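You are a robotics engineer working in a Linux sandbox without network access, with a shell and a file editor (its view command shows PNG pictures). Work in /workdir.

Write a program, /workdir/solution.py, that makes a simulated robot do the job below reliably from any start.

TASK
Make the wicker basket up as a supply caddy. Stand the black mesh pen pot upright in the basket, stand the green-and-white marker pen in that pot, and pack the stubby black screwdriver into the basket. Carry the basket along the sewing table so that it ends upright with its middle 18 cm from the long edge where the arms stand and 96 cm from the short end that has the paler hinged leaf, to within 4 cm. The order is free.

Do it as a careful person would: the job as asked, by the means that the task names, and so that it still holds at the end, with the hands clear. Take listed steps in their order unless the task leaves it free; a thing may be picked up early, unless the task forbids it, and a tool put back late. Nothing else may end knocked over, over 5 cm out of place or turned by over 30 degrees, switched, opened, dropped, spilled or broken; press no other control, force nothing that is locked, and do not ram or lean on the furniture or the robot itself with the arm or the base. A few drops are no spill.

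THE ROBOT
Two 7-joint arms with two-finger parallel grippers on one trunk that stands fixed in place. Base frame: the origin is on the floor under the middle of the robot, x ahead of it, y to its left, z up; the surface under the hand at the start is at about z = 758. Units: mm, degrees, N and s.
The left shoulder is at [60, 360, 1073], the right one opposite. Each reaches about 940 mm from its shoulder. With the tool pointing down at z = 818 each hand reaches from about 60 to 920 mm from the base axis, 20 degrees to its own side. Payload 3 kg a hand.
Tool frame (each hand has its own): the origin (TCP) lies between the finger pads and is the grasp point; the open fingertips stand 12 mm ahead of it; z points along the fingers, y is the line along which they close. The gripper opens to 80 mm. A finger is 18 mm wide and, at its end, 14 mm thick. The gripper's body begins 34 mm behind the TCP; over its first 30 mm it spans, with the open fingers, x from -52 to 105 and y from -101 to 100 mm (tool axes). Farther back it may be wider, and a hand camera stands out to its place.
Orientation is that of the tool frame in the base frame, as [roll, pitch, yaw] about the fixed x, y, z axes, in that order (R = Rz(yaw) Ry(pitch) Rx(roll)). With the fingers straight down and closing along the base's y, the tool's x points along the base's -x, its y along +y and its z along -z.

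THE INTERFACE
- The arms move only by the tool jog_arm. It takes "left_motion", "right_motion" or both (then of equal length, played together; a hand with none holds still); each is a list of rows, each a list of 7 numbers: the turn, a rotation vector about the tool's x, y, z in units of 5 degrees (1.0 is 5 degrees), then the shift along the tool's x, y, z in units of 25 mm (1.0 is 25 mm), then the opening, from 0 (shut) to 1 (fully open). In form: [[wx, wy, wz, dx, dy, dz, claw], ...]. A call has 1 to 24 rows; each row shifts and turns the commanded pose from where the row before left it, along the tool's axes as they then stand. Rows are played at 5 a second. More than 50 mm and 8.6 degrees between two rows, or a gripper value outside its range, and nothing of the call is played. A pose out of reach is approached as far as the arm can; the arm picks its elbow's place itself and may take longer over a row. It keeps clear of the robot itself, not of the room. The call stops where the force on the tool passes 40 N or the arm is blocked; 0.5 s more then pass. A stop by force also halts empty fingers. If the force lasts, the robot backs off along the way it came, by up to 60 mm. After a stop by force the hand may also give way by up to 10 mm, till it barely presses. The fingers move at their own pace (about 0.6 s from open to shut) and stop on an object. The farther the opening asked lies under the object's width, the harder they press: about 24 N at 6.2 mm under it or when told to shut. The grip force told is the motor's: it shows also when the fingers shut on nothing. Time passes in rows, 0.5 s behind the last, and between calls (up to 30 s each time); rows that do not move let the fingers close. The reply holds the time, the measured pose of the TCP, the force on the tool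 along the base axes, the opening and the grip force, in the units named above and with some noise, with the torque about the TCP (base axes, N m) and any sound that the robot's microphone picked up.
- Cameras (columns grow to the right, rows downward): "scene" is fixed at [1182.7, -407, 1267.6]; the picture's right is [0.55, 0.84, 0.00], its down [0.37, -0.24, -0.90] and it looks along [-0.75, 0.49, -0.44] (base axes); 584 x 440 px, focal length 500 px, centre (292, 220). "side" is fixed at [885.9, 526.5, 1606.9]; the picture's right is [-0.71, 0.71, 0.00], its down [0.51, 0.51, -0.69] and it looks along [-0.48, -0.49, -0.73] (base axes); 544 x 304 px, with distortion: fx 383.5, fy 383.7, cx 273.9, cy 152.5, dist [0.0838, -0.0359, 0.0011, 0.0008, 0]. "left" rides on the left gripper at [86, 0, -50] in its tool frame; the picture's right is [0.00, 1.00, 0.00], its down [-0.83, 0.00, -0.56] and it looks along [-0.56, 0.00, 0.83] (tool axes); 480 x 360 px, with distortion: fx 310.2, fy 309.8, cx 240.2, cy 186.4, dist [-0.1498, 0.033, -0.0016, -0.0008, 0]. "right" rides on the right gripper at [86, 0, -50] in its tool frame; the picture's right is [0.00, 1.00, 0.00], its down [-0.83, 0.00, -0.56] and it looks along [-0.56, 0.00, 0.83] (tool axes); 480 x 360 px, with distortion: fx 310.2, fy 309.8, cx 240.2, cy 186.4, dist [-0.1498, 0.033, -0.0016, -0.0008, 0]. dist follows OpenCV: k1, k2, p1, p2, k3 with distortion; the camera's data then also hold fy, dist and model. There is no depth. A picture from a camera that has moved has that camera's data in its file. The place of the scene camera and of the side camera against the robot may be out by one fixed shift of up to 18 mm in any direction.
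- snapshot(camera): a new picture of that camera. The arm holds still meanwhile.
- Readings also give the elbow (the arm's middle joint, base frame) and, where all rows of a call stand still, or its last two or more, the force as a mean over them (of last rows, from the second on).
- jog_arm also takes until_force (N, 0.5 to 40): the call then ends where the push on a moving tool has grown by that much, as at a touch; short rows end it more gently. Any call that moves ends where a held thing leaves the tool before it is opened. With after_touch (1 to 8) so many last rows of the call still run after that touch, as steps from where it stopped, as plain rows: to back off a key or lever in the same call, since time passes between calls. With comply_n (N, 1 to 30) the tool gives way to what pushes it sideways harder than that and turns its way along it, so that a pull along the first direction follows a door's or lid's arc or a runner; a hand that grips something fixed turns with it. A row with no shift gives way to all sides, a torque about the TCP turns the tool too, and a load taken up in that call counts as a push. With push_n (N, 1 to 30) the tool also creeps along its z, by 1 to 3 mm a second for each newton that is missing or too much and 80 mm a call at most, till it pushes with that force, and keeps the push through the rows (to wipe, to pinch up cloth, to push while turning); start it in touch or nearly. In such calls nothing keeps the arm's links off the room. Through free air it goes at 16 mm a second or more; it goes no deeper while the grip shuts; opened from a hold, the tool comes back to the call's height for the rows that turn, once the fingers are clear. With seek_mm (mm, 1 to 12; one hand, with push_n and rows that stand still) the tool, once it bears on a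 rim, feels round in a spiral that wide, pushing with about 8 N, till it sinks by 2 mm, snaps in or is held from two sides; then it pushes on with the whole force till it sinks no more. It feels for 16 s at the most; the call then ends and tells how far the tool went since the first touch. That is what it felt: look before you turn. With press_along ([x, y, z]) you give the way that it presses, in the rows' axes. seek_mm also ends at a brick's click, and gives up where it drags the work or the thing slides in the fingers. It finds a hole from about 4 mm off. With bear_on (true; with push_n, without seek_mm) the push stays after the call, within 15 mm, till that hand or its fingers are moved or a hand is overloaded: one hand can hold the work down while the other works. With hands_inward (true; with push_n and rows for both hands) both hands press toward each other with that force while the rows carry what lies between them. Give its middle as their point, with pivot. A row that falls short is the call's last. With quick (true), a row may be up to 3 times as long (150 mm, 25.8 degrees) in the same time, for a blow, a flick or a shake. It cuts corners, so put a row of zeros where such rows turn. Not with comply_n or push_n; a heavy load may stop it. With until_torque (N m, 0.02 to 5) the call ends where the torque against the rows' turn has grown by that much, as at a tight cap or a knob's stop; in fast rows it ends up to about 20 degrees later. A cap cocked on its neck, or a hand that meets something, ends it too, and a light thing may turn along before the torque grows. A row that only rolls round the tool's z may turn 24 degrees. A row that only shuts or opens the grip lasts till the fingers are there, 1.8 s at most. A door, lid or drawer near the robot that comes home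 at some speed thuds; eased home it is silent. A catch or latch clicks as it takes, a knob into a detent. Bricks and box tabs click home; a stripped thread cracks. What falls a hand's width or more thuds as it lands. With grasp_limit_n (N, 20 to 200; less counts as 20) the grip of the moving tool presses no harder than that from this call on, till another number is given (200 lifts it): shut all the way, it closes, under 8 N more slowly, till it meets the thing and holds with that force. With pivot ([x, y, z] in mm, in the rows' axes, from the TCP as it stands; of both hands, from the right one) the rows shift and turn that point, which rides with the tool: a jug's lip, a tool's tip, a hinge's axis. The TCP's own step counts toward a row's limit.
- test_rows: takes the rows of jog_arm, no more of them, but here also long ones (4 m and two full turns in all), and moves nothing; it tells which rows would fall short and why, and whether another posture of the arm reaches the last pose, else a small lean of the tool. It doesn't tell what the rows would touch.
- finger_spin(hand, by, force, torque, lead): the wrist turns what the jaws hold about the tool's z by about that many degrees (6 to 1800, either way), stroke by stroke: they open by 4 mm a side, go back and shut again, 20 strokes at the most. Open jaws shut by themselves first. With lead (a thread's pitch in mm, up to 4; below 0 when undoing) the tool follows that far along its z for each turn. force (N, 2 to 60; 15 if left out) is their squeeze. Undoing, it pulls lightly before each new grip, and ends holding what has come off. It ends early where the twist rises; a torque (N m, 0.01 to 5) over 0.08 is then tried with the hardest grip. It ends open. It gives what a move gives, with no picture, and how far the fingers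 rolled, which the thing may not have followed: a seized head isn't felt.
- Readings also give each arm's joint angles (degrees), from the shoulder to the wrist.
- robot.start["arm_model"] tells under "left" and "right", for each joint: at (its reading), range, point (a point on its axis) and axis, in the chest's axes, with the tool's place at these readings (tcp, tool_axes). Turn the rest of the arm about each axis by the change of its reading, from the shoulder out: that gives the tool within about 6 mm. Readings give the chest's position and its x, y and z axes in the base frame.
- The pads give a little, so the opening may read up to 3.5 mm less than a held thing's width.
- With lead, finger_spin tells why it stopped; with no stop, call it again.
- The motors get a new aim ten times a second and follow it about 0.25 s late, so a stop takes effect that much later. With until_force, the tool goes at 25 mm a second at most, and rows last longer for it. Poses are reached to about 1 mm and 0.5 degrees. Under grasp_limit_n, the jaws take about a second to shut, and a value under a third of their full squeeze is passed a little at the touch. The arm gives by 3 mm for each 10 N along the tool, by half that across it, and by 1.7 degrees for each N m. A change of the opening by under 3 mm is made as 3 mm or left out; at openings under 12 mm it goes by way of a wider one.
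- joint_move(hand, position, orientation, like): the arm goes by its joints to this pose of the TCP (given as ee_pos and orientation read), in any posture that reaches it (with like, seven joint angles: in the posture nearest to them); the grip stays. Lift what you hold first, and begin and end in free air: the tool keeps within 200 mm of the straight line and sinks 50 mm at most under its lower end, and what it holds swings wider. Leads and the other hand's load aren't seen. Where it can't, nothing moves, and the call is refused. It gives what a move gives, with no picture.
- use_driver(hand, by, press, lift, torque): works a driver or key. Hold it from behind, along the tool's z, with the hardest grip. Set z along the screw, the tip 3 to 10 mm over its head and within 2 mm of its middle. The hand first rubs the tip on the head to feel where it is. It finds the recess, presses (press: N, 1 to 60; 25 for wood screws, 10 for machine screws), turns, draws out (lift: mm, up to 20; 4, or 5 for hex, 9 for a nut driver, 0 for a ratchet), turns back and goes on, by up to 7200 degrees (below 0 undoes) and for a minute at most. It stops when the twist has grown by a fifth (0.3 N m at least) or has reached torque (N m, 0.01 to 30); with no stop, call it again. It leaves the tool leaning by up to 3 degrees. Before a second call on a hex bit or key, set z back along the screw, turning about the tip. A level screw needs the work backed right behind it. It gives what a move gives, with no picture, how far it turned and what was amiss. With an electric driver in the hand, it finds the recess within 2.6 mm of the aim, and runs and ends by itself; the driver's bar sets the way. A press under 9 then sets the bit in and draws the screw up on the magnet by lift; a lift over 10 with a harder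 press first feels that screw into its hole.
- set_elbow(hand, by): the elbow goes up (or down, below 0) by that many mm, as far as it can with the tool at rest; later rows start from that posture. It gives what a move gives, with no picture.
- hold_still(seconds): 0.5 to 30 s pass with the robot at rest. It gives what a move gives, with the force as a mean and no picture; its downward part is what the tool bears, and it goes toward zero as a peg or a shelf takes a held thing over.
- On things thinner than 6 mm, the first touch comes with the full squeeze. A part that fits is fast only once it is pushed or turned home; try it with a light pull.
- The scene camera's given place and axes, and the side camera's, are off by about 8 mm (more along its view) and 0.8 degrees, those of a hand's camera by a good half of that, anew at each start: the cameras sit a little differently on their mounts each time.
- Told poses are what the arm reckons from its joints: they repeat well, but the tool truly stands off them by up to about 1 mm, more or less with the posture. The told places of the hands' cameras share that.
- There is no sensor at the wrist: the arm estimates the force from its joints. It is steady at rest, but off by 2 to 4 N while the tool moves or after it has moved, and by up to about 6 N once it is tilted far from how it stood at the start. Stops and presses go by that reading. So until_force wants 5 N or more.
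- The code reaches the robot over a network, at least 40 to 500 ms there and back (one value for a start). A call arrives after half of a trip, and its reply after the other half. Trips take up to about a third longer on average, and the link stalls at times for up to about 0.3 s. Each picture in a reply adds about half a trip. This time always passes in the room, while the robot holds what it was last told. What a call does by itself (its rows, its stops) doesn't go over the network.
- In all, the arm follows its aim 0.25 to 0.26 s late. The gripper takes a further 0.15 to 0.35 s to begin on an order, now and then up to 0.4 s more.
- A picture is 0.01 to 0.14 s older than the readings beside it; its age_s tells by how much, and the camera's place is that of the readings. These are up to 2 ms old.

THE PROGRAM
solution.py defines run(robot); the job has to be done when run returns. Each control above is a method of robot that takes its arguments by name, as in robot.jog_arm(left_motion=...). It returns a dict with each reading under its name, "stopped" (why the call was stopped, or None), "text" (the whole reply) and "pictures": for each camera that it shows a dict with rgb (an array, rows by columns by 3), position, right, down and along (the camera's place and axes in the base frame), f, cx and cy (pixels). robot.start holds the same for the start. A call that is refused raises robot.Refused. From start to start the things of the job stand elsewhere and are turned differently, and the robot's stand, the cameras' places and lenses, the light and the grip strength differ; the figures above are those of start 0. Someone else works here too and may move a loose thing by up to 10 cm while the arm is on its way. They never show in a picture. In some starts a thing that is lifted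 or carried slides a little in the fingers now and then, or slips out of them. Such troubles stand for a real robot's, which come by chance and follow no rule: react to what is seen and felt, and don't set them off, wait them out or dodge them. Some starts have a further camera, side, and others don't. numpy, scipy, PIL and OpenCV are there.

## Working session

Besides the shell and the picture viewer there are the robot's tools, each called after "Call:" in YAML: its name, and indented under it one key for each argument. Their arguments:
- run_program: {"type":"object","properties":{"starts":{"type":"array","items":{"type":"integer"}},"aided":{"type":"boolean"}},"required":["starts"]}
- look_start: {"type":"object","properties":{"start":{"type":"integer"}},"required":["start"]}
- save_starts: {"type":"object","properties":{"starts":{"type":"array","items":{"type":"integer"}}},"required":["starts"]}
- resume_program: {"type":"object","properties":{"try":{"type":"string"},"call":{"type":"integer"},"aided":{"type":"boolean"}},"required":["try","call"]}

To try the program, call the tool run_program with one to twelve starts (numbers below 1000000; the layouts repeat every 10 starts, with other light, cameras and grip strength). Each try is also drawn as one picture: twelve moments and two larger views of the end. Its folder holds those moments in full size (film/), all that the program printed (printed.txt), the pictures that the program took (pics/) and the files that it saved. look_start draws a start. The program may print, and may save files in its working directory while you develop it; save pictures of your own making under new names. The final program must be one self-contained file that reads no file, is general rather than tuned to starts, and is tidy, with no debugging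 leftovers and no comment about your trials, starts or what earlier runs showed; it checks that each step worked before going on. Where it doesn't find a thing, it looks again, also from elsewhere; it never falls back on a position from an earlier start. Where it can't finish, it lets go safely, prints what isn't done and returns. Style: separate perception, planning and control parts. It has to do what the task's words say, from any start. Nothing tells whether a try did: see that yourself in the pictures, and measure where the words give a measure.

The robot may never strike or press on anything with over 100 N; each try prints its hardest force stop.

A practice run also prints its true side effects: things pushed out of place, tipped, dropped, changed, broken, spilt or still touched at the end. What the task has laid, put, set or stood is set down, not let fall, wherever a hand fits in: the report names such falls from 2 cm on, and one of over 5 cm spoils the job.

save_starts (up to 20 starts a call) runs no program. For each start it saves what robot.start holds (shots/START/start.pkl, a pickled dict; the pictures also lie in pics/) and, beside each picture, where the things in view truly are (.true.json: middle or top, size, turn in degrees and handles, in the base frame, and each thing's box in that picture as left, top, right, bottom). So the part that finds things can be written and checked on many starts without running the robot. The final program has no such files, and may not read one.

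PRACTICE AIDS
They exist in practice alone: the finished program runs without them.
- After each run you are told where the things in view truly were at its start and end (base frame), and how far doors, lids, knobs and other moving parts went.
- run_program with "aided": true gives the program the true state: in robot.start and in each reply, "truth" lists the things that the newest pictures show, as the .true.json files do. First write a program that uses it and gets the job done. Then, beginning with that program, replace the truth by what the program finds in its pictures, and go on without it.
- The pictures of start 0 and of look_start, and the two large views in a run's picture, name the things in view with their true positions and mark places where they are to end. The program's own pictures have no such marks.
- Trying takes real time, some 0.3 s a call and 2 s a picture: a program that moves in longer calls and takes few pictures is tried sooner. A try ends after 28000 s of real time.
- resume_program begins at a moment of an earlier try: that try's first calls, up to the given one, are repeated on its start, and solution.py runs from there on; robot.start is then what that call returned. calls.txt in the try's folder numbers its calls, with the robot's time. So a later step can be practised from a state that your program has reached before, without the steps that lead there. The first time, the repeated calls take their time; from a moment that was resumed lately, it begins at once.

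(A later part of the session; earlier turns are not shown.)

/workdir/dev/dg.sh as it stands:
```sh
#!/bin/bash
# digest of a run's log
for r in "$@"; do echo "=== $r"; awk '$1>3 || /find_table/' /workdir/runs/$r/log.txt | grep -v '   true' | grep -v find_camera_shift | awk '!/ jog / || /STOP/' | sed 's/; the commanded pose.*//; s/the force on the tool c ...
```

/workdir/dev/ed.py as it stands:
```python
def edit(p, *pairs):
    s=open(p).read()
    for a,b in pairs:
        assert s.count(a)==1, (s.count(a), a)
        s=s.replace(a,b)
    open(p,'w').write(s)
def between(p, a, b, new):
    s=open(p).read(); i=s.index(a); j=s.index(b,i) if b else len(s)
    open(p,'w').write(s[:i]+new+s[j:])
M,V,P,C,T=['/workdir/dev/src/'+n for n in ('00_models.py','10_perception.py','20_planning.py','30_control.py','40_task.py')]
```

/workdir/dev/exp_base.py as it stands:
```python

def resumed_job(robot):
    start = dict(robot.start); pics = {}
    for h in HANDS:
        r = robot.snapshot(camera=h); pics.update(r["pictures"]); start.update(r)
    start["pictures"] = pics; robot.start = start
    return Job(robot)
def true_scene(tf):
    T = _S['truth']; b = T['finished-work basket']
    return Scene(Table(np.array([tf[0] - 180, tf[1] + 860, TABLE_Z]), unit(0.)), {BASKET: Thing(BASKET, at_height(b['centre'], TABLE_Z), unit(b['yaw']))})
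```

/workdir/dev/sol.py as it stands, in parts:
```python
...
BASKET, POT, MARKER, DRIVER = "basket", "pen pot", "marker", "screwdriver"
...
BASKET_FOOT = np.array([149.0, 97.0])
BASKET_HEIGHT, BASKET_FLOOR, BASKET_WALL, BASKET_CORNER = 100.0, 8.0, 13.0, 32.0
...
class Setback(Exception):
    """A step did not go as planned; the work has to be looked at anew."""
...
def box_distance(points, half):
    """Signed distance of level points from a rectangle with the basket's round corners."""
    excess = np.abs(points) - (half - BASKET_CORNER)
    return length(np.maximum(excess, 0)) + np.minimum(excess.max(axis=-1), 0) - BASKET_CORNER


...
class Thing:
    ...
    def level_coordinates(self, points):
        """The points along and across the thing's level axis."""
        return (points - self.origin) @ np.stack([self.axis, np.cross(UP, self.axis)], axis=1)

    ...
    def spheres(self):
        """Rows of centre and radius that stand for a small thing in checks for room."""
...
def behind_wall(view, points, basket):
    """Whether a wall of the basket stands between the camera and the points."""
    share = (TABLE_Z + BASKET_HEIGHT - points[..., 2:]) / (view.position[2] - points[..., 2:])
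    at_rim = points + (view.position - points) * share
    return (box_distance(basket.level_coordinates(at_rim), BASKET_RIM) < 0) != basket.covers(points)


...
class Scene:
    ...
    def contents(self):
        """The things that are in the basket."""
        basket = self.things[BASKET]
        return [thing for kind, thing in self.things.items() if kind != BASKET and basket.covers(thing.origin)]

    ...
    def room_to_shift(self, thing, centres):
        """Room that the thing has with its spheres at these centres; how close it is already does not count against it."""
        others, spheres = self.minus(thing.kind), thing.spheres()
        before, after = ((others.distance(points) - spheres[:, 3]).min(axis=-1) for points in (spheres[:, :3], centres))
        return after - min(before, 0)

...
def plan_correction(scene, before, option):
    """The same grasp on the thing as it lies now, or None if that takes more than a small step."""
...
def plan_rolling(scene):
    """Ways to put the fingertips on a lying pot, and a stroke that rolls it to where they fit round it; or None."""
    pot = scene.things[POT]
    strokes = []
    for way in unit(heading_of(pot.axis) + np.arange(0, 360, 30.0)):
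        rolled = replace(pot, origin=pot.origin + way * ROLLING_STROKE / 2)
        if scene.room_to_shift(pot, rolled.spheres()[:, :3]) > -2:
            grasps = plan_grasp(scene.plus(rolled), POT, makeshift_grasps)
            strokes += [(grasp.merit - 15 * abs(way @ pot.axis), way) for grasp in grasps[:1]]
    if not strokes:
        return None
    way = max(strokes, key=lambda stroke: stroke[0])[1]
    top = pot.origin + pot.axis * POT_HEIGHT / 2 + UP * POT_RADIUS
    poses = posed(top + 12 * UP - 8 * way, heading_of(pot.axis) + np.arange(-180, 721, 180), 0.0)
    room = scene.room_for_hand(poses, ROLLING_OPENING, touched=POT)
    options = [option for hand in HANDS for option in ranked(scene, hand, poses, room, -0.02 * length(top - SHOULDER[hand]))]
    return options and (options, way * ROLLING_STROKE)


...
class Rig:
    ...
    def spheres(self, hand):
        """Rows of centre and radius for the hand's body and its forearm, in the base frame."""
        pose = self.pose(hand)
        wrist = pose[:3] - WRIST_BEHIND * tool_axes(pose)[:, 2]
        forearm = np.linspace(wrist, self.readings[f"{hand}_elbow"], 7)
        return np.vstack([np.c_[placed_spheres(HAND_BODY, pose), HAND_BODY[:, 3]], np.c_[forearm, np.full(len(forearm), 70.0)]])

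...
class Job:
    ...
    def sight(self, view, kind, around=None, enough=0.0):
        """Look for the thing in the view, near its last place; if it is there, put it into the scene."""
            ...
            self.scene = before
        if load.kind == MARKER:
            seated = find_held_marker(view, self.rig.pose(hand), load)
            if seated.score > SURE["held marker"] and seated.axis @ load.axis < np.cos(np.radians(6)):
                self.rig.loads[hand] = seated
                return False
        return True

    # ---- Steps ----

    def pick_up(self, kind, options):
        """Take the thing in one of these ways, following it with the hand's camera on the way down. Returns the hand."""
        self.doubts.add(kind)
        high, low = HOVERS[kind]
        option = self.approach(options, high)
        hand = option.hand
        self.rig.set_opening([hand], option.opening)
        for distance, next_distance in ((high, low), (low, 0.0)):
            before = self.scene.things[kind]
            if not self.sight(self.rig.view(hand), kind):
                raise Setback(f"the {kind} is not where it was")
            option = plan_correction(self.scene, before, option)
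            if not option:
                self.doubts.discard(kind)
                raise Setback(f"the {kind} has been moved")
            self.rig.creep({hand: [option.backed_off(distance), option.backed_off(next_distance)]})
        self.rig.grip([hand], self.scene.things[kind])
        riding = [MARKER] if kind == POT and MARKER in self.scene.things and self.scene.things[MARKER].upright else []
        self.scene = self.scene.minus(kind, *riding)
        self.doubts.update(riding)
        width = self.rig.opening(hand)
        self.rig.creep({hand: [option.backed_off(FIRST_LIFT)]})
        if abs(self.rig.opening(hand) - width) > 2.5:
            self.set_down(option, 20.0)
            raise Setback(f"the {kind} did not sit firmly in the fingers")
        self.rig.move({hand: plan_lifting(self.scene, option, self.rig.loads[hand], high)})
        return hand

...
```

```bash
cd /workdir; cat dev/src/00_models.py dev/src/30_control.py
```

```text
"""Make up the wicker basket as a supply caddy and carry it to its place on the sewing table.

The screwdriver is laid in the basket, the pen pot is stood beside it, the marker is stood in
the pot, and both hands carry the basket. Everything is found with the hand cameras, and each
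step is chosen from a fresh look at the work, so a step that failed is simply done again.

Lengths are in mm and angles in degrees, in the base frame. A tool pose is the array
[x, y, z, heading, pitch, roll]: with the fingers down, the camera side of the hand faces
`heading`; a positive pitch lifts that side.
"""
from collections import Counter
from contextlib import suppress
from dataclasses import dataclass, field, replace

import cv2
import numpy as np
from scipy.ndimage import map_coordinates
from scipy.spatial.transform import Rotation

# ======================================================================================
# Models: the job, the things and the robot
# ======================================================================================

TABLE_Z = 758.0
GOAL = (180.0, 960.0)          # the basket's middle, from the long edge and from the leaf's end
GOAL_SLACK = 28.0              # of the 40 mm allowed; the rest covers the error of measuring
TABLE_LENGTH = 1720.0
MACHINE_FROM, MACHINE_HEIGHT = 505.0, 260.0    # the sewing machine: behind the long edge, and above the table
MACHINE_MIDDLE, MACHINE_HALF = 765.0, 205.0    # from the leaf's end
CLUTTER_BEHIND = 65.0          # beside the machine, small things stand this much farther back

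BASKET, POT, MARKER, DRIVER = "basket", "pen pot", "marker", "screwdriver"
STRADDLED_POT = "straddled pen pot"            # with the fingers round its outside, not on its wall
BASKET_RIM = np.array([159.0, 109.0])          # outer half sizes
BASKET_FOOT = np.array([149.0, 97.0])
BASKET_HEIGHT, BASKET_FLOOR, BASKET_WALL, BASKET_CORNER = 100.0, 8.0, 13.0, 32.0
POT_RADIUS, POT_HEIGHT, POT_FLOOR, POT_WALL = 40.0, 98.0, 7.0, 3.5
MARKER_HALF = 67.5
CAP_RADIUS, BARREL_RADIUS, HANDLE_RADIUS = 9.5, 8.5, 17.0
RODS = {MARKER: [(-58.0, 58.0, CAP_RADIUS)],   # capsules along the axis: from, to, radius
        DRIVER: [(-5.0, 20.0, HANDLE_RADIUS), (20.0, 70.0, 3.5)]}
LYING_HEIGHT = {MARKER: 9.0, DRIVER: 16.0, POT: POT_RADIUS}

HANDS = ("left", "right")
SIDE = {"left": 1.0, "right": -1.0}
OTHER = {"left": "right", "right": "left"}
SHOULDER = {hand: np.array([60.0, 360.0 * SIDE[hand], 1073.0]) for hand in HANDS}
CAMERA_AT = np.array([86.0, 0.0, -50.0])       # in the tool frame
CAMERA_TILT = 34.0                             # the pitch at which a hand camera looks straight down
WRIST_BEHIND, WRIST_OFFSET, WRIST_TWIST, FOREARM_RADIUS = 207.0, 88.0, 155.0, 75.0
ARM_FOLDED, ARM_STRETCH = 230.0, 712.0         # from the shoulder to the wrist
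FULL_OPENING, FINGER_WIDTH = 80.0, 18.0
FINGER_EDGES = np.array([[(3, -11.7), (8.5, -6.5)], [(9.5, -6), (9.5, 9.4)], [(9.5, 9.4), (14.4, 9.4)],    # of its white part:
                         [(14.4, 9.4), (14.4, -6)], [(16, -6.5), (23, -17)]])       # behind the pad's face, and tool z
UP = np.array([0.0, 0.0, 1.0])


class Setback(Exception):
    """A step did not go as planned; the work has to be looked at anew."""


class Obstruction(Setback):
    """A hand did not get where it was to go, so it had better go elsewhere next time."""


def unit(degrees):
    """Level unit vectors for the given headings."""
    angle = np.radians(degrees)
    return np.stack([np.cos(angle), np.sin(angle), np.zeros_like(angle)], axis=-1)


def heading_of(vector):
    return np.degrees(np.arctan2(vector[..., 1], vector[..., 0]))


def wrapped(degrees, period=360.0):
    return (degrees + period / 2) % period - period / 2


def length(vectors):
    return np.linalg.norm(vectors, axis=-1)


def normalised(vectors):
    return vectors / np.maximum(length(vectors), 1e-9)[..., None]


def grid(*ranges):
    """All combinations of the given values, one per row."""
    return np.stack(np.meshgrid(*ranges, indexing="ij"), axis=-1).reshape(-1, len(ranges)).astype(float)


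def at_height(points, z):
    points = np.asarray(points, float)
    return np.concatenate([points[..., :2], np.broadcast_to(z, points.shape[:-1])[..., None]], axis=-1)


def tool_axes(poses):
    """Rotation matrices of tool poses; their columns are the tool's x, y and z."""
    poses = np.asarray(poses, float)
    angles = np.stack([180.0 + poses[..., 5], -poses[..., 4], poses[..., 3]], axis=-1)
    matrices = Rotation.from_euler("xyz", angles.reshape(-1, 3), degrees=True).as_matrix()
    return matrices.reshape(poses.shape[:-1] + (3, 3))


def shifted(poses, offset):
    poses = np.array(poses, float)
    poses[..., :3] += offset
    return poses


def box_distance(points, half):
    """Signed distance of level points from a rectangle with the basket's round corners."""
    excess = np.abs(points) - (half - BASKET_CORNER)
    return length(np.maximum(excess, 0)) + np.minimum(excess.max(axis=-1), 0) - BASKET_CORNER


@dataclass(frozen=True, eq=False)
class Thing:
    """A thing's pose. Basket: middle of its foot, long side. Pot: middle of its base, toward the
    mouth. Marker: middle, toward the cap. Screwdriver: middle of the grip, toward the tip."""
    kind: str
    origin: np.ndarray
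    axis: np.ndarray
    score: float = 1.0

    @property
    def upright(self):
        return abs(self.axis[2]) > 0.7

    @property
    def grip(self):
        """What the fingers have to deal with, for a thing given in the tool frame."""
        return STRADDLED_POT if self.kind == POT and not self.upright else self.kind

    def level_coordinates(self, points):
        """The points along and across the thing's level axis."""
        return (points - self.origin) @ np.stack([self.axis, np.cross(UP, self.axis)], axis=1)

    def covers(self, points, margin=0.0):
        """Whether the points lie over the basket's foot."""
        return box_distance(self.level_coordinates(points), BASKET_FOOT) < margin

    def distance(self, points):
        """Distance of the points from the thing; the basket's floor counts as part of the table."""
        offset = points - self.origin
        if self.kind == BASKET:
            rise = np.clip(offset[..., 2:] / (BASKET_HEIGHT - 15), 0, 1)
            middle = BASKET_FOOT + (BASKET_RIM - BASKET_FOOT) * rise - BASKET_WALL / 2
            beside = np.abs(box_distance(self.level_coordinates(points), middle))
            above = np.maximum(offset[..., 2] - BASKET_HEIGHT + BASKET_WALL / 2, 0)
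            return np.hypot(beside, above) - BASKET_WALL / 2
        along = offset @ self.axis
        radial = length(offset - along[..., None] * self.axis)
        if self.kind == POT:
            beyond = along - np.clip(along, 0, POT_HEIGHT)
            return np.hypot(radial - POT_RADIUS + POT_WALL / 2, beyond) - POT_WALL / 2
        return np.min([np.hypot(radial, along - np.clip(along, start, end)) - radius
                       for start, end, radius in RODS[self.kind]], axis=0)

    def spheres(self):
        """Rows of centre and radius that stand for a small thing in checks for room."""
        if self.kind == POT:
            first = normalised(np.cross(self.axis, [0.3, 1.0, 0.1]))
            ring = unit(np.arange(0, 360, 20.0))[:, :2] @ np.stack([first, np.cross(self.axis, first)])
            centres = np.concatenate([self.origin + ring * (POT_RADIUS - 6) + self.axis * along
                                      for along in np.linspace(6, POT_HEIGHT - 6, 5)])
            return np.c_[centres, np.full(len(centres), 6.0)]
        return np.array([[*(self.origin + self.axis * along), radius]
                         for start, end, radius in RODS[self.kind] for along in np.linspace(start, end, 9)])

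    def seen_from(self, pose):
        """The thing in the frame of a tool at this pose."""
        axes = tool_axes(pose)
        return replace(self, origin=(self.origin - pose[:3]) @ axes, axis=self.axis @ axes)

    def carried_to(self, pose):
        """A thing given in the tool frame, in the base frame."""
        axes = tool_axes(pose)
        return replace(self, origin=pose[:3] + axes @ self.origin, axis=axes @ self.axis)


def displacement(before, after):
    """How far a thing has moved; for the basket, how far its ends have."""
    shift = length(after.origin - before.origin)
    if before.kind != BASKET:
        return shift
    return shift + np.radians(abs(wrapped(heading_of(after.axis) - heading_of(before.axis), 180))) * BASKET_RIM[0] / 2


@dataclass(frozen=True, eq=False)
class Table:
    """The corner where the long edge by the arms meets the leaf's end, and the way inward."""
    corner: np.ndarray
    inward: np.ndarray

    def place(self, from_edge, from_end):
        return (self.corner + np.multiply.outer(from_edge, self.inward)
                + np.multiply.outer(from_end, np.cross(self.inward, UP)))

    def spots(self, spacing):
        """Points all over the part of the table that is in front of the sewing machine."""
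        return self.place(*grid(np.arange(0, MACHINE_FROM - 25, spacing), np.arange(0, TABLE_LENGTH, spacing)).T)

    def coordinates(self, points):
        offset = points - self.corner
        return offset @ self.inward, offset @ np.cross(self.inward, UP)

    def in_front(self, points):
        """Whether the points lie over the table, in front of the sewing machine."""
        from_edge = self.coordinates(points)[0]
        return (from_edge > 0) & (from_edge < MACHINE_FROM - 25)

    def machine_distance(self, points):
        from_edge, from_end = self.coordinates(points)
        beside = np.abs(from_end - MACHINE_MIDDLE) - MACHINE_HALF
        before = np.maximum(MACHINE_FROM - from_edge, np.minimum(beside, MACHINE_FROM + CLUTTER_BEHIND - from_edge))
        return np.maximum(before, points[..., 2] - TABLE_Z - MACHINE_HEIGHT)


# Rows of centre and radius, in the tool frame, that stand for a hand's body, camera and wrist
HAND_BODY = np.vstack([grid([-18, 0, 18], np.linspace(-93, 93, 13), [-42, -66, -92], [8]),
                       grid([-44], [-12, 12], [-42, -60, -78], [8]),
                       [[92, 0, -60, 23], [72, 0, -78, 10], [55, 0, -92, 10],
                        [0, 0, -130, 48], [0, 0, -170, 50], [0, 0, -WRIST_BEHIND, 62]]])


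def finger_spheres(opening):
    gap = opening / 2
    finger = np.vstack([grid([-4, 4], [gap + 5, gap + 9], [7, -2], [5]),
                        grid([-4, 4], [gap + 7, gap + 19], [-13, -25], [6])])
    return np.vstack([finger, finger * [1, -1, 1, 1]])


def forearm_points(hand, poses):
    """Where the wrist's middle and the forearm next to it may be at their lowest, for each pose."""
    pointing = tool_axes(poses)[..., 2]
    flange = poses[..., :3] - WRIST_BEHIND * pointing
    outward = at_height(flange - SHOULDER[hand], 0.0)
    wrist = flange - WRIST_OFFSET * normalised(outward - (outward * pointing).sum(axis=-1, keepdims=True) * pointing)
    return np.stack([wrist, wrist + 110 * normalised(SHOULDER[hand] + UP * 100 - wrist)], axis=-2)


def placed_spheres(spheres, poses):
    """Centres in the base frame of spheres that ride with the tool, for each pose."""
    poses = np.asarray(poses, float)
    return poses[..., None, :3] + spheres[:, :3] @ np.swapaxes(tool_axes(poses), -1, -2)


# ======================================================================================
# Control: poses become rows for the arms; the replies are checked
# ======================================================================================

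TRAVEL_STEP, LOADED_STEP, FEELING_STEP, TOUCHING_STEP = 36.0, 24.0, 5.0, 2.5     # mm a row
TURN_STEP, MOST_ROWS = 7.0, 24
TOUCH_FORCE = 6.0
HELD_WIDTH = {DRIVER: (24.0, 42.0), POT: (1.2, 10.0), STRADDLED_POT: (60.0, 79.5), MARKER: (12.0, 23.0), BASKET: (3.0, 22.0)}


def rows_through(poses, opening):
    """The rows of jog_arm that lead through the poses."""
    axes = tool_axes(poses)
    turns = Rotation.from_matrix(np.swapaxes(axes[:-1], 1, 2) @ axes[1:]).as_rotvec(degrees=True)
    shifts = np.einsum("nij,ni->nj", axes[:-1], np.diff(poses[:, :3], axis=0))
    return np.c_[turns / 5, shifts / 25, np.full(len(turns), opening / FULL_OPENING)].tolist()


class Rig:
    """The two arms with their grippers and cameras."""

    def __init__(self, robot):
        self.robot = robot
        self.readings = dict(robot.start)
        self.asked = {hand: FULL_OPENING for hand in HANDS}
        self.loads = {}        # hand -> what it holds, in its tool frame
        self.tints = {hand: wood_tint(robot.start["pictures"][hand]["rgb"]) for hand in HANDS}
        self.camera_shifts = {hand: [] for hand in HANDS}      # as found in each of its first pictures

    def pose(self, hand):
        """The measured pose; the last joint tells how many times the heading has gone round."""
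        position = np.array(self.readings[f"{hand}_ee_pos"], float)
        roll, pitch, yaw = self.readings[f"{hand}_orientation"]
        about = heading_of(position - SHOULDER[hand]) + 180 + SIDE[hand] * self.readings[f"{hand}_joint angles"][6]
        return np.r_[position, about + wrapped(yaw - about), -pitch, wrapped(roll - 180)]

    def opening(self, hand):
        return self.readings[f"{hand}_opening"]

    def has_lost_load(self, hand):
        return self.opening(hand) < HELD_WIDTH[self.loads[hand].grip][0]

    def spheres(self, hand):
        """Rows of centre and radius for the hand's body and its forearm, in the base frame."""
        pose = self.pose(hand)
        wrist = pose[:3] - WRIST_BEHIND * tool_axes(pose)[:, 2]
        forearm = np.linspace(wrist, self.readings[f"{hand}_elbow"], 7)
        return np.vstack([np.c_[placed_spheres(HAND_BODY, pose), HAND_BODY[:, 3]], np.c_[forearm, np.full(len(forearm), 70.0)]])

    def view(self, hand, fresh=True):
        """A picture from the hand's camera, with the camera's place corrected and the robot masked out."""
        if fresh:
            self.readings.update(self.robot.snapshot(camera=hand))
        picture, pose, opening = self.readings["pictures"][hand], self.pose(hand), self.opening(hand)
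        shifts = self.camera_shifts[hand]
        if len(shifts) < 5 and hand not in self.loads:
            shifts.append(find_camera_shift(View(picture, self.tints[hand]), pose, opening))
        fingers = finger_spheres(opening)
        own = np.c_[placed_spheres(fingers, pose), fingers[:, 3] + 2.5]
        return View(picture, self.tints[hand], tool_axes(pose) @ np.median(shifts, axis=0),
                    np.vstack([own, self.spheres(OTHER[hand]) + [0, 0, 0, 8]]))

    def reaches(self, hand, waypoints):
        """Whether the robot itself expects the hand to get through the waypoints."""
        poses = interpolated(self.pose(hand), waypoints, 150, 40)
        picks = np.unique(np.linspace(0, len(poses) - 1, MOST_ROWS + 1).round().astype(int))
        try:
            verdict = self.robot.test_rows(**{f"{hand}_motion": rows_through(poses[picks], self.asked[hand])})
        except self.robot.Refused:
            return False
        return not any("fall short" in key for key in verdict)

    def play(self, rows, **options):
        """Play each hand's rows together; returns why they were stopped, or None."""
        count = max(len(sequence) for sequence in rows.values())
        padded = {hand: sequence + [[0.0] * 6 + sequence[-1][6:]] * (count - len(sequence)) for hand, sequence in rows.items()}
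        for first in range(0, count, MOST_ROWS):
            try:
                reply = self.robot.jog_arm(**{f"{hand}_motion": sequence[first:first + MOST_ROWS]
                                              for hand, sequence in padded.items()}, **options)
            except self.robot.Refused as refusal:
                raise Setback(f"a move was refused: {refusal}") from refusal
            self.readings.update(reply)
            if reply["stopped"]:
                return reply["stopped"]
        return None

    def follow(self, routes, step, **options):
        """Move the hands through their waypoints; returns why they were stopped, or None."""
        stopped = self.play({hand: rows_through(interpolated(self.pose(hand), waypoints, step, TURN_STEP), self.asked[hand])
                             for hand, waypoints in routes.items()}, **options)
        for hand, load in self.loads.items():
            if self.has_lost_load(hand):
                raise Setback(f"the {load.kind} has left the {hand} hand")
        return stopped

    def move(self, routes, step=None, **options):
        """Move through free air, and make sure that the hands have arrived."""
        step = step or (LOADED_STEP if any(hand in self.loads for hand in routes) else TRAVEL_STEP)
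        stopped = self.follow(routes, step, **options)
        if stopped:
            raise Obstruction(f"a move was stopped: {stopped}")
        for hand, waypoints in routes.items():
            miss = self.pose(hand) - waypoints[-1]
            if length(miss[:3]) > 10 or length(miss[3:]) > 5:
                raise Obstruction(f"the {hand} hand fell short of its aim")

    def creep(self, routes):
        """Move slowly near things, and give up at any touch."""
        self.move(routes, FEELING_STEP, until_force=TOUCH_FORCE + 2)

    def feel(self, routes):
        """Move gently until something is touched; returns whether it was."""
        return self.follow(routes, TOUCHING_STEP, until_force=TOUCH_FORCE) is not None

    def set_opening(self, hands, opening):
        for hand in hands:
            self.asked[hand] = opening
            self.loads.pop(hand, None)
        self.play({hand: [[0.0] * 6 + [opening / FULL_OPENING]] for hand in hands})

    def grip(self, hands, thing):
        """Shut the fingers on the thing and make sure that they hold something of its width."""
        self.set_opening(hands, 0.0)
        loads = {hand: thing.seen_from(self.pose(hand)) for hand in hands}
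        for hand, load in loads.items():
            narrowest, widest = HELD_WIDTH[load.grip]
            askew = abs(load.axis[1]) if load.kind in RODS else 0.0
            if not narrowest <= self.opening(hand) <= widest + 35 * askew:
                raise Obstruction(f"the {hand} hand has missed the {thing.kind}")
        self.loads.update(loads)
```

```bash
cd /workdir/dev; cp -r src src_bak_f; cat > /tmp/e.py <<'EOF'
from ed import *
edit(P, ('''    pot = scene.things[POT]
    strokes = []
''', '''    def outermost(thing):
        return box_distance(scene.things[BASKET].level_coordinates(thing.spheres()[:, :3]), BASKET_FOOT).max()

    pot = scene.things[POT]
    strokes = []
'''), ('''        if scene.room_to_shift(pot, rolled.spheres()[:, :3]) > -2:
''', '''        if outermost(rolled) < max(outermost(pot), -BASKET_WALL) + 2 and scene.room_to_shift(pot, rolled.spheres()[:, :3]) > -2:
'''))
edit(T, ('''    # ---- Steps ----

''', '''    def corrected(self, option, kind):
        """The grasp, set right by a look from the hand that is on its way to the thing."""
        view, before = self.rig.view(option.hand), self.scene
        thing = before.things[kind]
        seen = self.sight(view, kind)
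        if seen and (better := plan_correction(self.scene, thing, option)):
            return better
        if thing in before.contents() and behind_wall(view, thing.spheres()[:, :3], before.things[BASKET]).mean() > 0.1:
            self.scene = before        # the basket hides too much of it, so the look from above stands
            return option
        if seen:
            self.doubts.discard(kind)
        raise Setback(f"the {kind} has been moved" if seen else f"the {kind} is not where it was")

    # ---- Steps ----

'''), ('''            before = self.scene.things[kind]
            if not self.sight(self.rig.view(hand), kind):
                raise Setback(f"the {kind} is not where it was")
            option = plan_correction(self.scene, before, option)
            if not option:
                self.doubts.discard(kind)
                raise Setback(f"the {kind} has been moved")
''', '''            option = self.corrected(option, kind)
'''))
EOF
PYTHONPATH=. python3 /tmp/e.py; cd ..; cat dev/harness.py | head -80; cat dev/exp.sh; cat dev/exp_go.py; ls runs | tail -15
```

```text
# ---------------- development harness (not part of the final program) ----------------
import pickle as _pickle, time as _time, traceback as _tb, builtins as _b, sys as _sys
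np.set_printoptions(precision=1, suppress=True, linewidth=200)
_log = open('log.txt', 'w')
_S = {'truth': {}, 'n': 0, 't': 0.0, 'view': 0}
_NAMES = {BASKET: 'finished-work basket', POT: 'pen pot', MARKER: 'marker pen', DRIVER: 'stubby screwdriver'}
def _L(*a):
    _log.write(('%3d %5.1f ' % (_S['n'], _S['t'])) + ' '.join(map(str, a)) + '\n'); _log.flush()
def print(*a):
    _L('PRINT', *a); _b.print('[%d]' % _S['n'], *a)
def _take(r):
    t = r.get('truth')
    if t:
        for x in (t['things'] if isinstance(t, dict) else t): _S['truth'][x['name']] = x
    _S['t'] = r.get('time', _S['t'])
def _true(kind):
    t = _S['truth'].get(_NAMES[kind])
    return t and (np.array(t['handles'][0] if kind == DRIVER else t['centre']), t['yaw'], t['tilt'])
def _desc(th):
    o = th.origin + (th.axis * 49 if th.kind == POT else 0)
    s = '%s score %.2f at %s hd %.0f el %.0f' % (th.kind, th.score, o, heading_of(th.axis), np.degrees(np.arcsin(np.clip(th.axis[2], -1, 1))))
    t = _true(th.kind)
    if t: s += ' ERR %s %.0f (tilt %s)' % ((o - t[0])[:2 if th.kind == BASKET else 3], 0 if th.kind == POT else wrapped(heading_of(th.axis) - t[1], 180), t[2])
    return s
class _Robot:
    def __init__(s, r): s._r = r; s.start = r.start; s.Refused = r.Refused; _take(r.start)
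    def __getattr__(s, name):
        def call(**kw):
            _S['n'] += 1
            r = getattr(s._r, name)(**kw); _take(r)
            if name == 'test_rows':
                if r['text'] != 'every row is in reach': _L('test', r['text'][:200])
            elif name == 'jog_arm':
                for h in HANDS:
                    if h + '_motion' in kw:
                        _L(' jog', h, len(kw[h + '_motion']), 'uf' if 'until_force' in kw else '', r[h + '_ee_pos'], r[h + '_orientation'], 'F', r[h + '_contact_force'], 'o', r[h + '_opening'], 'q7', r[h + '_joint angles'][6], ('STOP ' + r['stopped']) if r['stopped'] else '')
                if _S['truth']: _L('   true', [(k[:3], *map(str, _true(k))) for k in _NAMES if _true(k)])
                for k in r:
                    if 'sound' in k or 'hear' in k: _L('SOUND', k, r[k])
            return r
        return call
def _wrap(name, show):
    f = globals()[name]
    def g(*a, **k):
        t = _time.process_time(); r = f(*a, **k); _L(name, show(r, *a), '%.1fs' % (_time.process_time() - t)); return r
    globals()[name] = g
_wrap('find_thing', lambda r, v, *a: 'v%d ' % v._id + _desc(r))
_wrap('find_table', lambda r, *a: r and (r.corner, heading_of(r.inward), 'goal', r.place(*GOAL), _S['truth'].get('table front', {}).get('top')))
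_wrap('find_held_marker', lambda r, v, pose, e: 'v%d slope %.0f (%.0f) o %s (%s) ' % (v._id, level_pitch(r), level_pitch(e), r.origin, e.origin) + _desc(r.carried_to(pose)))
_wrap('rim_in_place', lambda r, *a: r)
_wrap('plan_goal', lambda r, sc, *a: (r.origin, heading_of(r.axis), np.array(sc.table.coordinates(r.origin))))
_wrap('find_camera_shift', lambda r, *a: r)
_view = Rig.view
def _view2(s, hand, fresh=True):
    v = _view(s, hand, fresh); _S['view'] += 1; v._id = _S['view']
    p = dict(s.readings['pictures'][hand]); p['rgb'] = cv2.imencode('.png', p['rgb'])[1]
    with open('views.pkl', 'ab') as f:
        _pickle.dump(dict(id=v._id, call=_S['n'], hand=hand, picture=p, tint=s.tints[hand], shift=np.median(s.camera_shifts[hand], axis=0), truth=dict(_S['truth']), caller=_sys._getframe(1).f_code.co_name,
                          readings={k: x for k, x in s.readings.items() if k.startswith(HANDS)}, loads={h: (l.kind, l.origin, l.axis) for h, l in s.loads.items()}), f)
    return v
Rig.view = _view2
for _m in ('pick_up', 'set_down', 'put_in', 'carry', 'tip_basket', 'roll_pot', 'locate', 'bring_within_reach', 'put_down', 'rest', 'watch', 'look_at', 'review'):
    def _mk(name, f):
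        def g(s, *a, **k):
            _L('>>', name, *[x if isinstance(x, (str, np.ndarray)) else x.pose if isinstance(x, Option) else x.origin if isinstance(x, Thing) else '' for x in a]); return f(s, *a, **k)
        return g
    if hasattr(Job, _m): setattr(Job, _m, _mk(_m, getattr(Job, _m)))
_run = run
def run(robot):
    try: _run(_Robot(robot))
    except Exception:
        _L(_tb.format_exc()); raise
#!/bin/bash
# exp.sh FILE RUN...: solution.py = library + experiment (defines run) + harness; the wood tints are those of the runs' start pictures
cd /workdir; dev/build.sh lib; f=$1; shift
python3 - "$@" > /tmp/tints.py <<'P'
import sys, json; sys.path.insert(0,'dev')
from sol import *
from PIL import Image
T={}
for r in sys.argv[1:]:
    for h in HANDS:
        T[h, round(json.load(open(f'runs/{r}/pics/000_{h}.json'))['f'],1)]=wood_tint(np.array(Image.open(f'runs/{r}/pics/000_{h}.png').convert('RGB')))
print('TINTS =',T)
print('''_init = Rig.__init__
def _init2(s, robot):
    _init(s, robot)
    for h in HANDS: s.tints[h] = TINTS.get((h, round(robot.start["pictures"][h]["f"], 1)), s.tints[h])
Rig.__init__ = _init2''')
P
(cat dev/sol.py /tmp/tints.py dev/exp_base.py $f dev/harness.py) > solution.py
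_whole = run
def run(robot):
    resumed_job(robot); _whole(robot)
035_start37
036_start39
037_start60
037_start61
037_start62
037_start63
037_start64
037_start65
037_start66
037_start67
037_start68
037_start69
038_start64
039_start64
040_start64
```

```bash
cd /workdir; W=170 dev/dg.sh 040_start64 | head -60
```

```text
=== 040_start64
 5 262.1 find_table (([479.5, 750.5, 758. ]), (-0.3625), 'goal', ([ 653.4, -210.6, 758. ]), [660.0, -110.0, 758.0]) 0.2s
 5 262.1 v1 pen pot score 0.65 at [660.5 150.3 806. ] hd -90 el 0 ERR [ 5.5 -6.7 -6. ] 0 (tilt 82) 2.4s
 5 262.1 v2 pen pot score 0.49 at [668.6 143.6 806. ] hd -77 el 0 ERR [ 13.6 -13.4 -6. ] 0 (tilt 82) 1.0s
 5 262.1 v3 pen pot score 0.30 at [652.4 155.6 806. ] hd -85 el 0 ERR [-2.6 -1.4 -6. ] 0 (tilt 82) 0.8s
 5 262.1 v4 pen pot score 0.35 at [ 809.6 -384.4 798. ] hd -13 el 0 ERR [ 154.6 -541.4 -14. ] 0 (tilt 82) 1.5s
 5 262.1 v1 screwdriver score 0.50 at [807.6 125.4 774. ] hd -67 el 0 ERR [214.6 -18.6 -10. ] -65 (tilt 161) 0.6s
 5 262.1 v2 screwdriver score 0.48 at [752.5 759.3 774. ] hd -82 el 0 ERR [159.5 615.3 -10. ] -80 (tilt 161) 0.3s
 5 262.1 v3 screwdriver score 0.29 at [667.5 188.8 782. ] hd -29 el 0 ERR [74.5 44.8 -2. ] -27 (tilt 161) 0.3s
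 5 262.1 v4 screwdriver score 0.51 at [ 900.2 -241.7 774. ] hd -53 el 0 ERR [ 307.2 -385.7 -10. ] -51 (tilt 161) 0.4s
 5 262.1 v1 marker score 0.00 at [-43. 0. 767.] hd 0 el 0 ERR [-701. 384. 0.] -38 (tilt 0) 0.0s
 5 262.1 v2 marker score 0.00 at [-43. 0. 767.] hd 0 el 0 ERR [-701. 384. 0.] -38 (tilt 0) 0.0s
 5 262.1 v3 marker score 0.00 at [-43. 0. 767.] hd 0 el 0 ERR [-701. 384. 0.] -38 (tilt 0) 0.0s
 5 262.1 v4 marker score 0.99 at [ 652.9 -392.3 767. ] hd -142 el 0 ERR [-5.1 -8.3 0. ] 0 (tilt 0) 0.1s
 5 262.1 >> review
 5 262.1 >> locate basket
 5 262.1 >> look_at [599.1 170.1 758. ] 
 8 277.9 v5 basket score 0.87 at [599.1 169.6 758. ] hd 88 el 0 ERR [-0.9 0.6] -0 (tilt 0) 0.2s
 8 277.9 >> locate screwdriver
 11 281.9 v6 screwdriver score 0.26 at [816.6 133.8 774. ] hd 13 el 0 ERR [223.6 -10.2 -10. ] 15 (tilt 161) 0.3s
 11 281.9 v7 screwdriver score 0.51 at [ 901.7 -236.7 774. ] hd -54 el 0 ERR [ 308.7 -380.7 -10. ] -52 (tilt 161) 0.3s
 11 281.9 >> look_at [ 901.7 -236.7 758. ] 
 14 289.6 v8 screwdriver score 0.32 at [ 786.7 -346.2 774. ] hd 18 el 0 ERR [ 193.7 -490.2 -10. ] 20 (tilt 161) 0.3s
 18 297.2 v9 screwdriver score 0.39 at [592.7 144.3 782. ] hd 1 el 0 ERR [-0.3 0.3 -2. ] 3 (tilt 161) 0.5s
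 18 297.2 v10 screwdriver score 0.36 at [ 764.5 -361.3 774. ] hd 23 el 0 ERR [ 171.5 -505.3 -10. ] 24 (tilt 161) 0.2s
 21 304.2 v11 screwdriver score 0.19 at [814.9 735.8 774. ] hd 7 el 0 ERR [221.9 591.8 -10. ] 10 (tilt 161) 0.2s
 21 304.2 v12 screwdriver score 0.38 at [593.7 145.8 782. ] hd -8 el 0 ERR [ 0.7 1.8 -2. ] -6 (tilt 161) 0.4s
 21 304.2 >> look_at [599.1 169.6 758. ] 
 24 311.2 v13 screwdriver score 0.41 at [593.1 146.6 782. ] hd -4 el 0 ERR [ 0.1 2.6 -2. ] -2 (tilt 161) 0.3s
 24 311.2 >> look_at [490.1 172.5 758. ] 
 27 314.0 v14 screwdriver score 0.50 at [594.6 145. 782. ] hd -6 el 0 ERR [ 1.6 1. -2. ] -4 (tilt 161) 0.1s
 27 314.0 >> look_at [708. 166.8 758. ] 
 27 314.0 >> rest right
 31 322.5 v15 screwdriver score 0.33 at [672.5 200.8 782. ] hd -79 el 0 ERR [79.5 56.8 -2. ] -77 (tilt 161) 0.3s
 31 322.5 >> look_at [603.2 328.6 758. ] 
 34 325.9 v16 screwdriver score 0.17 at [513.7 419.6 774. ] hd 118 el 0 ERR [-79.3 275.6 -10. ] -60 (tilt 161) 0.1s
 34 325.9 >> look_at [594.9 10.7 758. ] 
 37 329.5 v17 screwdriver score 0.30 at [661.9 116.2 782. ] hd 158 el 0 ERR [ 68.9 -27.8 -2. ] -20 (tilt 161) 0.2s
 37 329.5 >> bring_within_reach pen pot
 37 329.5 >> roll_pot [50. 0.6 0. ]
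 41 340.8 jog left 24 uf [653.5, 149.5, 865.4] [179.9, 0.1, 90.8] F [-1.2, 1.1, -0.1] o 12.0 q7 -63.7 STOP row 24 (left hand): touch
 43 346.0 >> review
 43 346.0 >> locate basket
 43 346.0 >> look_at [599.1 169.6 758. ] 
 46 349.6 v18 basket score 0.92 at [641.8 153.9 758. ] hd 103 el 0 ERR [ 0.8 -1.1] -0 (tilt 0) 0.2s
 46 349.6 v18 pen pot score 0.50 at [700.6 159.1 806. ] hd 105 el 0 ERR [ 3.6 2.1 -6. ] 0 (tilt 82) 1.1s
 46 349.6 >> locate pen pot
 46 349.6 >> look_at [693.8 197.8 758. ] 
 49 353.4 v19 pen pot score 0.50 at [693.1 158.3 806. ] hd 104 el 0 ERR [-3.9 1.3 -6. ] 0 (tilt 82) 1.2s
 49 353.4 >> look_at [693.1 158.3 806. ] 
 52 358.1 v20 pen pot score 0.67 at [698.7 150.9 806. ] hd -78 el 0 ERR [ 1.7 -6.1 -6. ] 0 (tilt 82) 1.3s
 52 358.1 >> bring_within_reach pen pot
 52 358.1 >> roll_pot [-48.8 -10.8 0. ]
 56 369.2 jog left 24 uf [706.7, 152.4, 866.4] [-179.8, 0.0, 102.5] F [-1.3, 1.1, 2.1] o 12.0 q7 -54.1 STOP row 23 (left hand): touch
 58 374.6 >> review
 58 374.6 >> locate basket
 58 374.6 >> look_at [641.8 153.9 758. ] 
 61 378.3 v21 basket score 0.94 at [642.3 153.9 758. ] hd 103 el 0 ERR [ 1.3 -1.1] -0 (tilt 0) 0.2s
 61 378.3 v21 pen pot score 0.51 at [694.1 168.3 806. ] hd -81 el 0 ERR [-0.9 4.3 -5. ] 0 (tilt 84) 1.1s
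 61 378.3 >> locate pen pot
```

```bash
cd /workdir; dev/exp.sh dev/exp_go.py 037_start64; python3 -c "import ast;ast.parse(open('solution.py').read())"; echo ok
```

```text
ok
```

Call:
resume_program:
  try: "037_start64"
  call: 126
  aided: true

```text
start 64: the program ran to its end; ended at 788 s after 316 calls; force stops 0; side effects: pen pot tipped; picture: runs/041_start64/film.png
truly, at the start (base frame, mm): pen pot middle [693.0, 449.0, 807.0], turned -60.0 degrees; basket top [660.0, 50.0, 766.0], turned -90.0 degrees; marker pen middle [658.0, -384.0, 767.0], turned -142.0 degrees; stubby screwdriver middle [766.0, -176.0, 774.0], turned 19.0 degrees; finished-work basket middle [660.0, 50.0, 808.0], turned -90.0 degrees; table front top [660.0, -110.0, 758.0], turned -90.0 degrees; mobile phone middle [835.0, -365.0, 762.0], turned -86.0 degrees; hand crank middle [1050.0, -248.0, 956.0], turned to -0.0 degrees (shut 0.0, open 360.0)
truly, at the end (base frame, mm): pen pot middle [620.0, -93.0, 805.0], turned -88.0 degrees; basket top [652.0, -194.0, 766.0], turned -90.0 degrees; marker pen middle [658.0, -386.0, 767.0], turned -145.0 degrees; stubby screwdriver middle [609.0, -223.0, 775.0], turned 6.0 degrees; finished-work basket middle [652.0, -194.0, 808.0], turned -90.0 degrees; table front top [660.0, -110.0, 758.0], turned -90.0 degrees
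truly, parts that move: hand crank turns from 0 (shut) to 360 (open) degrees: -0 at the start, -0 to -0 on the way, -0 at the end; thread take-up lever slides from -35 (shut) to 12 (open) mm: -0 at the start, -0 to -0 on the way, -0 at the end; winder spindle turns from 0 (shut) to 360 (open) degrees: 0 at the start, 0 to 0 on the way, 0 at the end; hand wheel turns from 0 (shut) to 360 (open) degrees: -0 at the start, -0 to -0 on the way, -0 at the end; bobbin winder lever turns from 0 (shut) to 50 (open) degrees: 0 at the start, 0 to 0 on the way, 0 at the end; stitch length lever turns from 30 (shut) to -28 (open) degrees: 22 at the start, 22 to 22 on the way, 22 at the end; foot pressure screw turns from -180 (shut) to 180 (open) degrees: 0 at the start, 0 to 0 on the way, 0 at the end; thread tension dial turns from -120 (shut) to 120 (open) degrees: 0 at the start, 0 to 0 on the way, 0 at the end
[116] Setback: the pen pot is not where it was.
[129] Setback: the pen pot is not where it was.
[142] Setback: the pen pot is not where it was.
[155] Setback: the pen pot is not where it was.
[166] Setback: the pen pot is not where it was.
[178] Setback: the pen pot is not where it was.
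[191] Setback: the pen pot is not where it was.
[204] Setback: the pen pot is not where it was.
[215] Setback: the pen pot is not where it was.
[227] Setback: the pen pot is not where it was.
[249] Setback: the pen pot is not where it was.
[273] Setback: the basket has left the left hand.
[316] Not done: stand the pen pot in the basket.
[316] Not done: stand the marker in the pot.
```

```bash
cd /workdir; W=170 dev/dg.sh 041_start64 | sed -n '40,140p' | cut -c1-150
```

```text
 37 331.4 >> roll_pot [-50. -0.7 0. ]
 41 343.4 jog left 24 uf [669.6, 150.2, 866.3] [-179.6, 0.0, 90.8] F [-1.0, -0.2, 0.5] o 12.0 q7 -64.2 STOP row 23 (left hand): touch
 43 348.5 >> review
 43 348.5 >> locate basket
 43 348.5 >> look_at [599.4 169.9 758. ] 
 46 352.1 v18 basket score 0.88 at [600.9 168.2 758. ] hd 88 el 0 ERR [ 0.9 -0.8] -0 (tilt 0) 0.2s
 46 352.1 v18 pen pot score 0.51 at [653.8 168.6 806. ] hd -95 el 0 ERR [-1.2 2.6 -5. ] 0 (tilt 83) 1.0s
 46 352.1 >> locate pen pot
 46 352.1 >> look_at [661.6 197.9 758. ] 
 49 355.8 v19 pen pot score 0.47 at [657. 167.9 806. ] hd 92 el 0 ERR [ 2. 1.9 -5. ] 0 (tilt 83) 1.1s
 49 355.8 >> look_at [657. 167.9 806. ] 
 52 359.3 v20 pen pot score 0.70 at [653.5 160.4 806. ] hd -90 el 0 ERR [-1.5 -5.6 -5. ] 0 (tilt 83) 1.3s
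 52 359.3 >> bring_within_reach pen pot
 52 359.3 >> roll_pot [-50. 0. 0.]
 56 370.3 jog left 24 uf [661.7, 160.7, 864.6] [-179.9, -0.1, 90.3] F [-0.1, 0.4, 1.2] o 12.0 q7 -64.3 STOP row 23 (left hand): touch
 58 375.5 >> review
 58 375.5 >> locate basket
 58 375.5 >> look_at [600.9 168.2 758. ] 
 61 379.3 v21 basket score 0.87 at [601.2 168.4 758. ] hd 89 el 0 ERR [ 1.2 -0.6] -0 (tilt 0) 0.2s
 61 379.3 v21 pen pot score 0.48 at [653.5 174.3 806. ] hd -93 el 0 ERR [-1.5 3.3 -4. ] 0 (tilt 84) 1.0s
 61 379.3 >> locate pen pot
 61 379.3 >> look_at [653.7 209.7 758. ] 
 64 382.9 v22 pen pot score 0.48 at [652.2 172.7 806. ] hd 90 el 0 ERR [-2.8 1.7 -4. ] 0 (tilt 84) 1.2s
 64 382.9 >> look_at [652.2 172.7 806. ] 
 67 386.6 v23 pen pot score 0.71 at [653.2 166.7 806. ] hd -90 el 0 ERR [-1.8 -4.3 -4. ] 0 (tilt 84) 1.3s
 67 386.6 >> bring_within_reach pen pot
 67 386.6 >> tip_basket [-1. 0. 0.] 
 74 398.5 rim_in_place True 0.1s
 77 403.8 rim_in_place True 0.1s
 85 425.6 jog left 24 uf [604.6, 321.4, 865.7] [-171.6, -0.1, 179.1] F [-0.3, -4.1, -4.1] o 7.7 q7 -11.0 STOP row 18 (right hand): touch
 85 425.6 jog right 24 uf [597.5, 15.0, 865.7] [171.5, 0.3, 179.0] F [-0.2, 7.0, -2.3] o 7.7 q7 36.3 STOP row 18 (right hand): touch
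 86 427.6 jog left 14 uf [604.9, 322.0, 856.1] [-170.6, -0.2, 178.9] F [-0.9, -1.5, -2.0] o 7.7 q7 -12.9 STOP row 6 (left hand): touch
 87 430.9 jog right 13 uf [597.0, 15.5, 839.9] [170.9, 0.5, 179.1] F [0.7, 3.8, -0.6] o 8.2 q7 36.1 STOP row 13 (right hand): touch
 90 436.6 >> review
 90 436.6 >> locate basket
 90 436.6 >> look_at [601.8 168.5 758. ] 
 90 436.6 >> rest right
 94 443.8 v28 basket score 0.86 at [599.3 171. 758. ] hd 88 el 0 ERR [-1.7 -0. ] -1 (tilt 0) 0.2s
 94 443.8 v28 pen pot score 0.49 at [568.2 269.8 806. ] hd 175 el 0 ERR [ 1.2 -0.2 0. ] 0 (tilt 90) 0.9s
 94 443.8 >> locate pen pot
 94 443.8 >> look_at [651.5 218. 758. ] 
 97 447.3 v29 pen pot score 0.46 at [568.5 272.2 806. ] hd 178 el 0 ERR [1.5 2.2 0. ] 0 (tilt 90) 1.0s
 97 447.3 >> look_at [568.5 272.2 806. ] 
100 451.1 v30 pen pot score 0.36 at [567.2 272.3 806. ] hd -6 el 0 ERR [0.2 2.3 0. ] 0 (tilt 90) 0.9s
100 451.1 v29 pen pot score 0.70 at [564.4 270.5 806. ] hd -4 el 0 ERR [-2.6 0.5 0. ] 0 (tilt 90) 0.9s
100 451.1 >> bring_within_reach pen pot
100 451.1 >> roll_pot [ -3.3 -49.9 0. ]
105 464.2 jog left 5 uf [565.4, 278.7, 858.1] [-179.8, 0.0, 176.4] F [-1.1, 0.6, -0.5] o 12.0 q7 4.9 STOP row 4 (left hand): touch
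107 469.6 >> review
107 469.6 >> locate basket
107 469.6 >> look_at [599.3 171. 758. ] 
110 473.0 v31 basket score 0.86 at [599.8 171.5 758. ] hd 88 el 0 ERR [-1.2 0.5] -1 (tilt 0) 0.3s
110 473.0 v31 pen pot score 0.67 at [563.1 243.1 806. ] hd -4 el 0 ERR [-1.9 3.1 0. ] 0 (tilt 90) 1.0s
110 473.0 >> bring_within_reach pen pot
110 473.0 >> pick_up pen pot 
114 478.1 v32 pen pot score 0.39 at [565.7 238.7 806. ] hd -3 el 0 ERR [ 0.7 -1.3 0. ] 0 (tilt 90) 1.0s
116 483.1 v33 pen pot score 0.36 at [596.8 292.3 815. ] hd 0 el 90 ERR [31.8 52.3 9. ] 0 (tilt 90) 1.2s
116 483.1 PRINT Setback: the pen pot is not where it was.
117 486.1 >> review
117 486.1 >> locate pen pot
117 486.1 >> look_at [516.8 241.3 758. ] 
120 488.4 v34 pen pot score 0.62 at [564.2 240.6 806. ] hd -4 el 0 ERR [-0.8 0.6 0. ] 0 (tilt 90) 0.9s
120 488.4 >> look_at [564.2 240.6 806. ] 
123 491.8 v35 pen pot score 0.30 at [540.7 213.7 806. ] hd -121 el 0 ERR [-24.3 -26.3 0. ] 0 (tilt 90) 0.9s
123 491.8 v34 pen pot score 0.62 at [564.1 240.4 806. ] hd -4 el 0 ERR [-0.9 0.4 0. ] 0 (tilt 90) 0.8s
123 491.8 >> bring_within_reach pen pot
123 491.8 >> pick_up pen pot 
127 496.6 v36 pen pot score 0.41 at [566.5 241.4 806. ] hd -5 el 0 ERR [1.5 1.4 0. ] 0 (tilt 90) 1.0s
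129 501.4 v37 pen pot score 0.33 at [561.2 223.5 806. ] hd -121 el 0 ERR [ -3.8 -16.5 0. ] 0 (tilt 90) 1.1s
129 501.4 PRINT Setback: the pen pot is not where it was.
130 504.1 >> review
130 504.1 >> locate pen pot
130 504.1 >> look_at [517.7 245.6 758. ] 
133 506.5 v38 pen pot score 0.61 at [564. 239.9 806. ] hd -5 el 0 ERR [-1. -0.1 0. ] 0 (tilt 90) 1.0s
133 506.5 >> look_at [564. 239.9 806. ] 
136 510.1 v39 pen pot score 0.38 at [565.8 240.6 806. ] hd -5 el 0 ERR [0.8 0.6 0. ] 0 (tilt 90) 1.0s
136 510.1 >> bring_within_reach pen pot
136 510.1 >> pick_up pen pot 
140 514.3 v40 pen pot score 0.41 at [566.8 241.1 806. ] hd -5 el 0 ERR [1.8 1.1 0. ] 0 (tilt 90) 1.1s
142 519.3 v41 pen pot score 0.32 at [591. 235.9 815. ] hd 0 el 90 ERR [26. -4.1 9. ] 0 (tilt 90) 1.1s
142 519.3 PRINT Setback: the pen pot is not where it was.
143 522.0 >> review
143 522.0 >> locate pen pot
143 522.0 >> look_at [518. 245.4 758. ] 
146 524.4 v42 pen pot score 0.62 at [564.3 241.1 806. ] hd -5 el 0 ERR [-0.7 1.1 0. ] 0 (tilt 90) 0.8s
146 524.4 >> look_at [564.3 241.1 806. ] 
149 527.7 v43 pen pot score 0.40 at [565.1 240.4 806. ] hd -4 el 0 ERR [0.1 0.4 0. ] 0 (tilt 90) 0.8s
149 527.7 >> bring_within_reach pen pot
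149 527.7 >> pick_up pen pot 
153 531.6 v44 pen pot score 0.39 at [565.2 239.9 806. ] hd -3 el 0 ERR [ 0.2 -0.1 0. ] 0 (tilt 90) 1.0s
155 536.3 v45 pen pot score 0.37 at [597.3 293.1 815. ] hd 0 el 90 ERR [32.3 53.1 9. ] 0 (tilt 90) 1.4s
155 536.3 PRINT Setback: the pen pot is not where it was.
156 539.3 >> review
156 539.3 >> locate pen pot
156 539.3 >> look_at [516.3 242.6 758. ] 
159 541.8 v46 pen pot score 0.63 at [564.2 240.4 806. ] hd -4 el 0 ERR [-0.8 0.4 0. ] 0 (tilt 90) 0.9s
159 541.8 >> look_at [564.2 240.4 806. ] 
162 545.1 v47 pen pot score 0.41 at [566.5 240.6 806. ] hd -5 el 0 ERR [1.5 0.6 0. ] 0 (tilt 90) 0.8s
162 545.1 >> bring_within_reach pen pot
162 545.1 >> pick_up pen pot 
166 549.2 v48 pen pot score 0.33 at [568.4 243.9 806. ] hd -10 el 0 ERR [3.4 3.9 0. ] 0 (tilt 90) 0.8s
```

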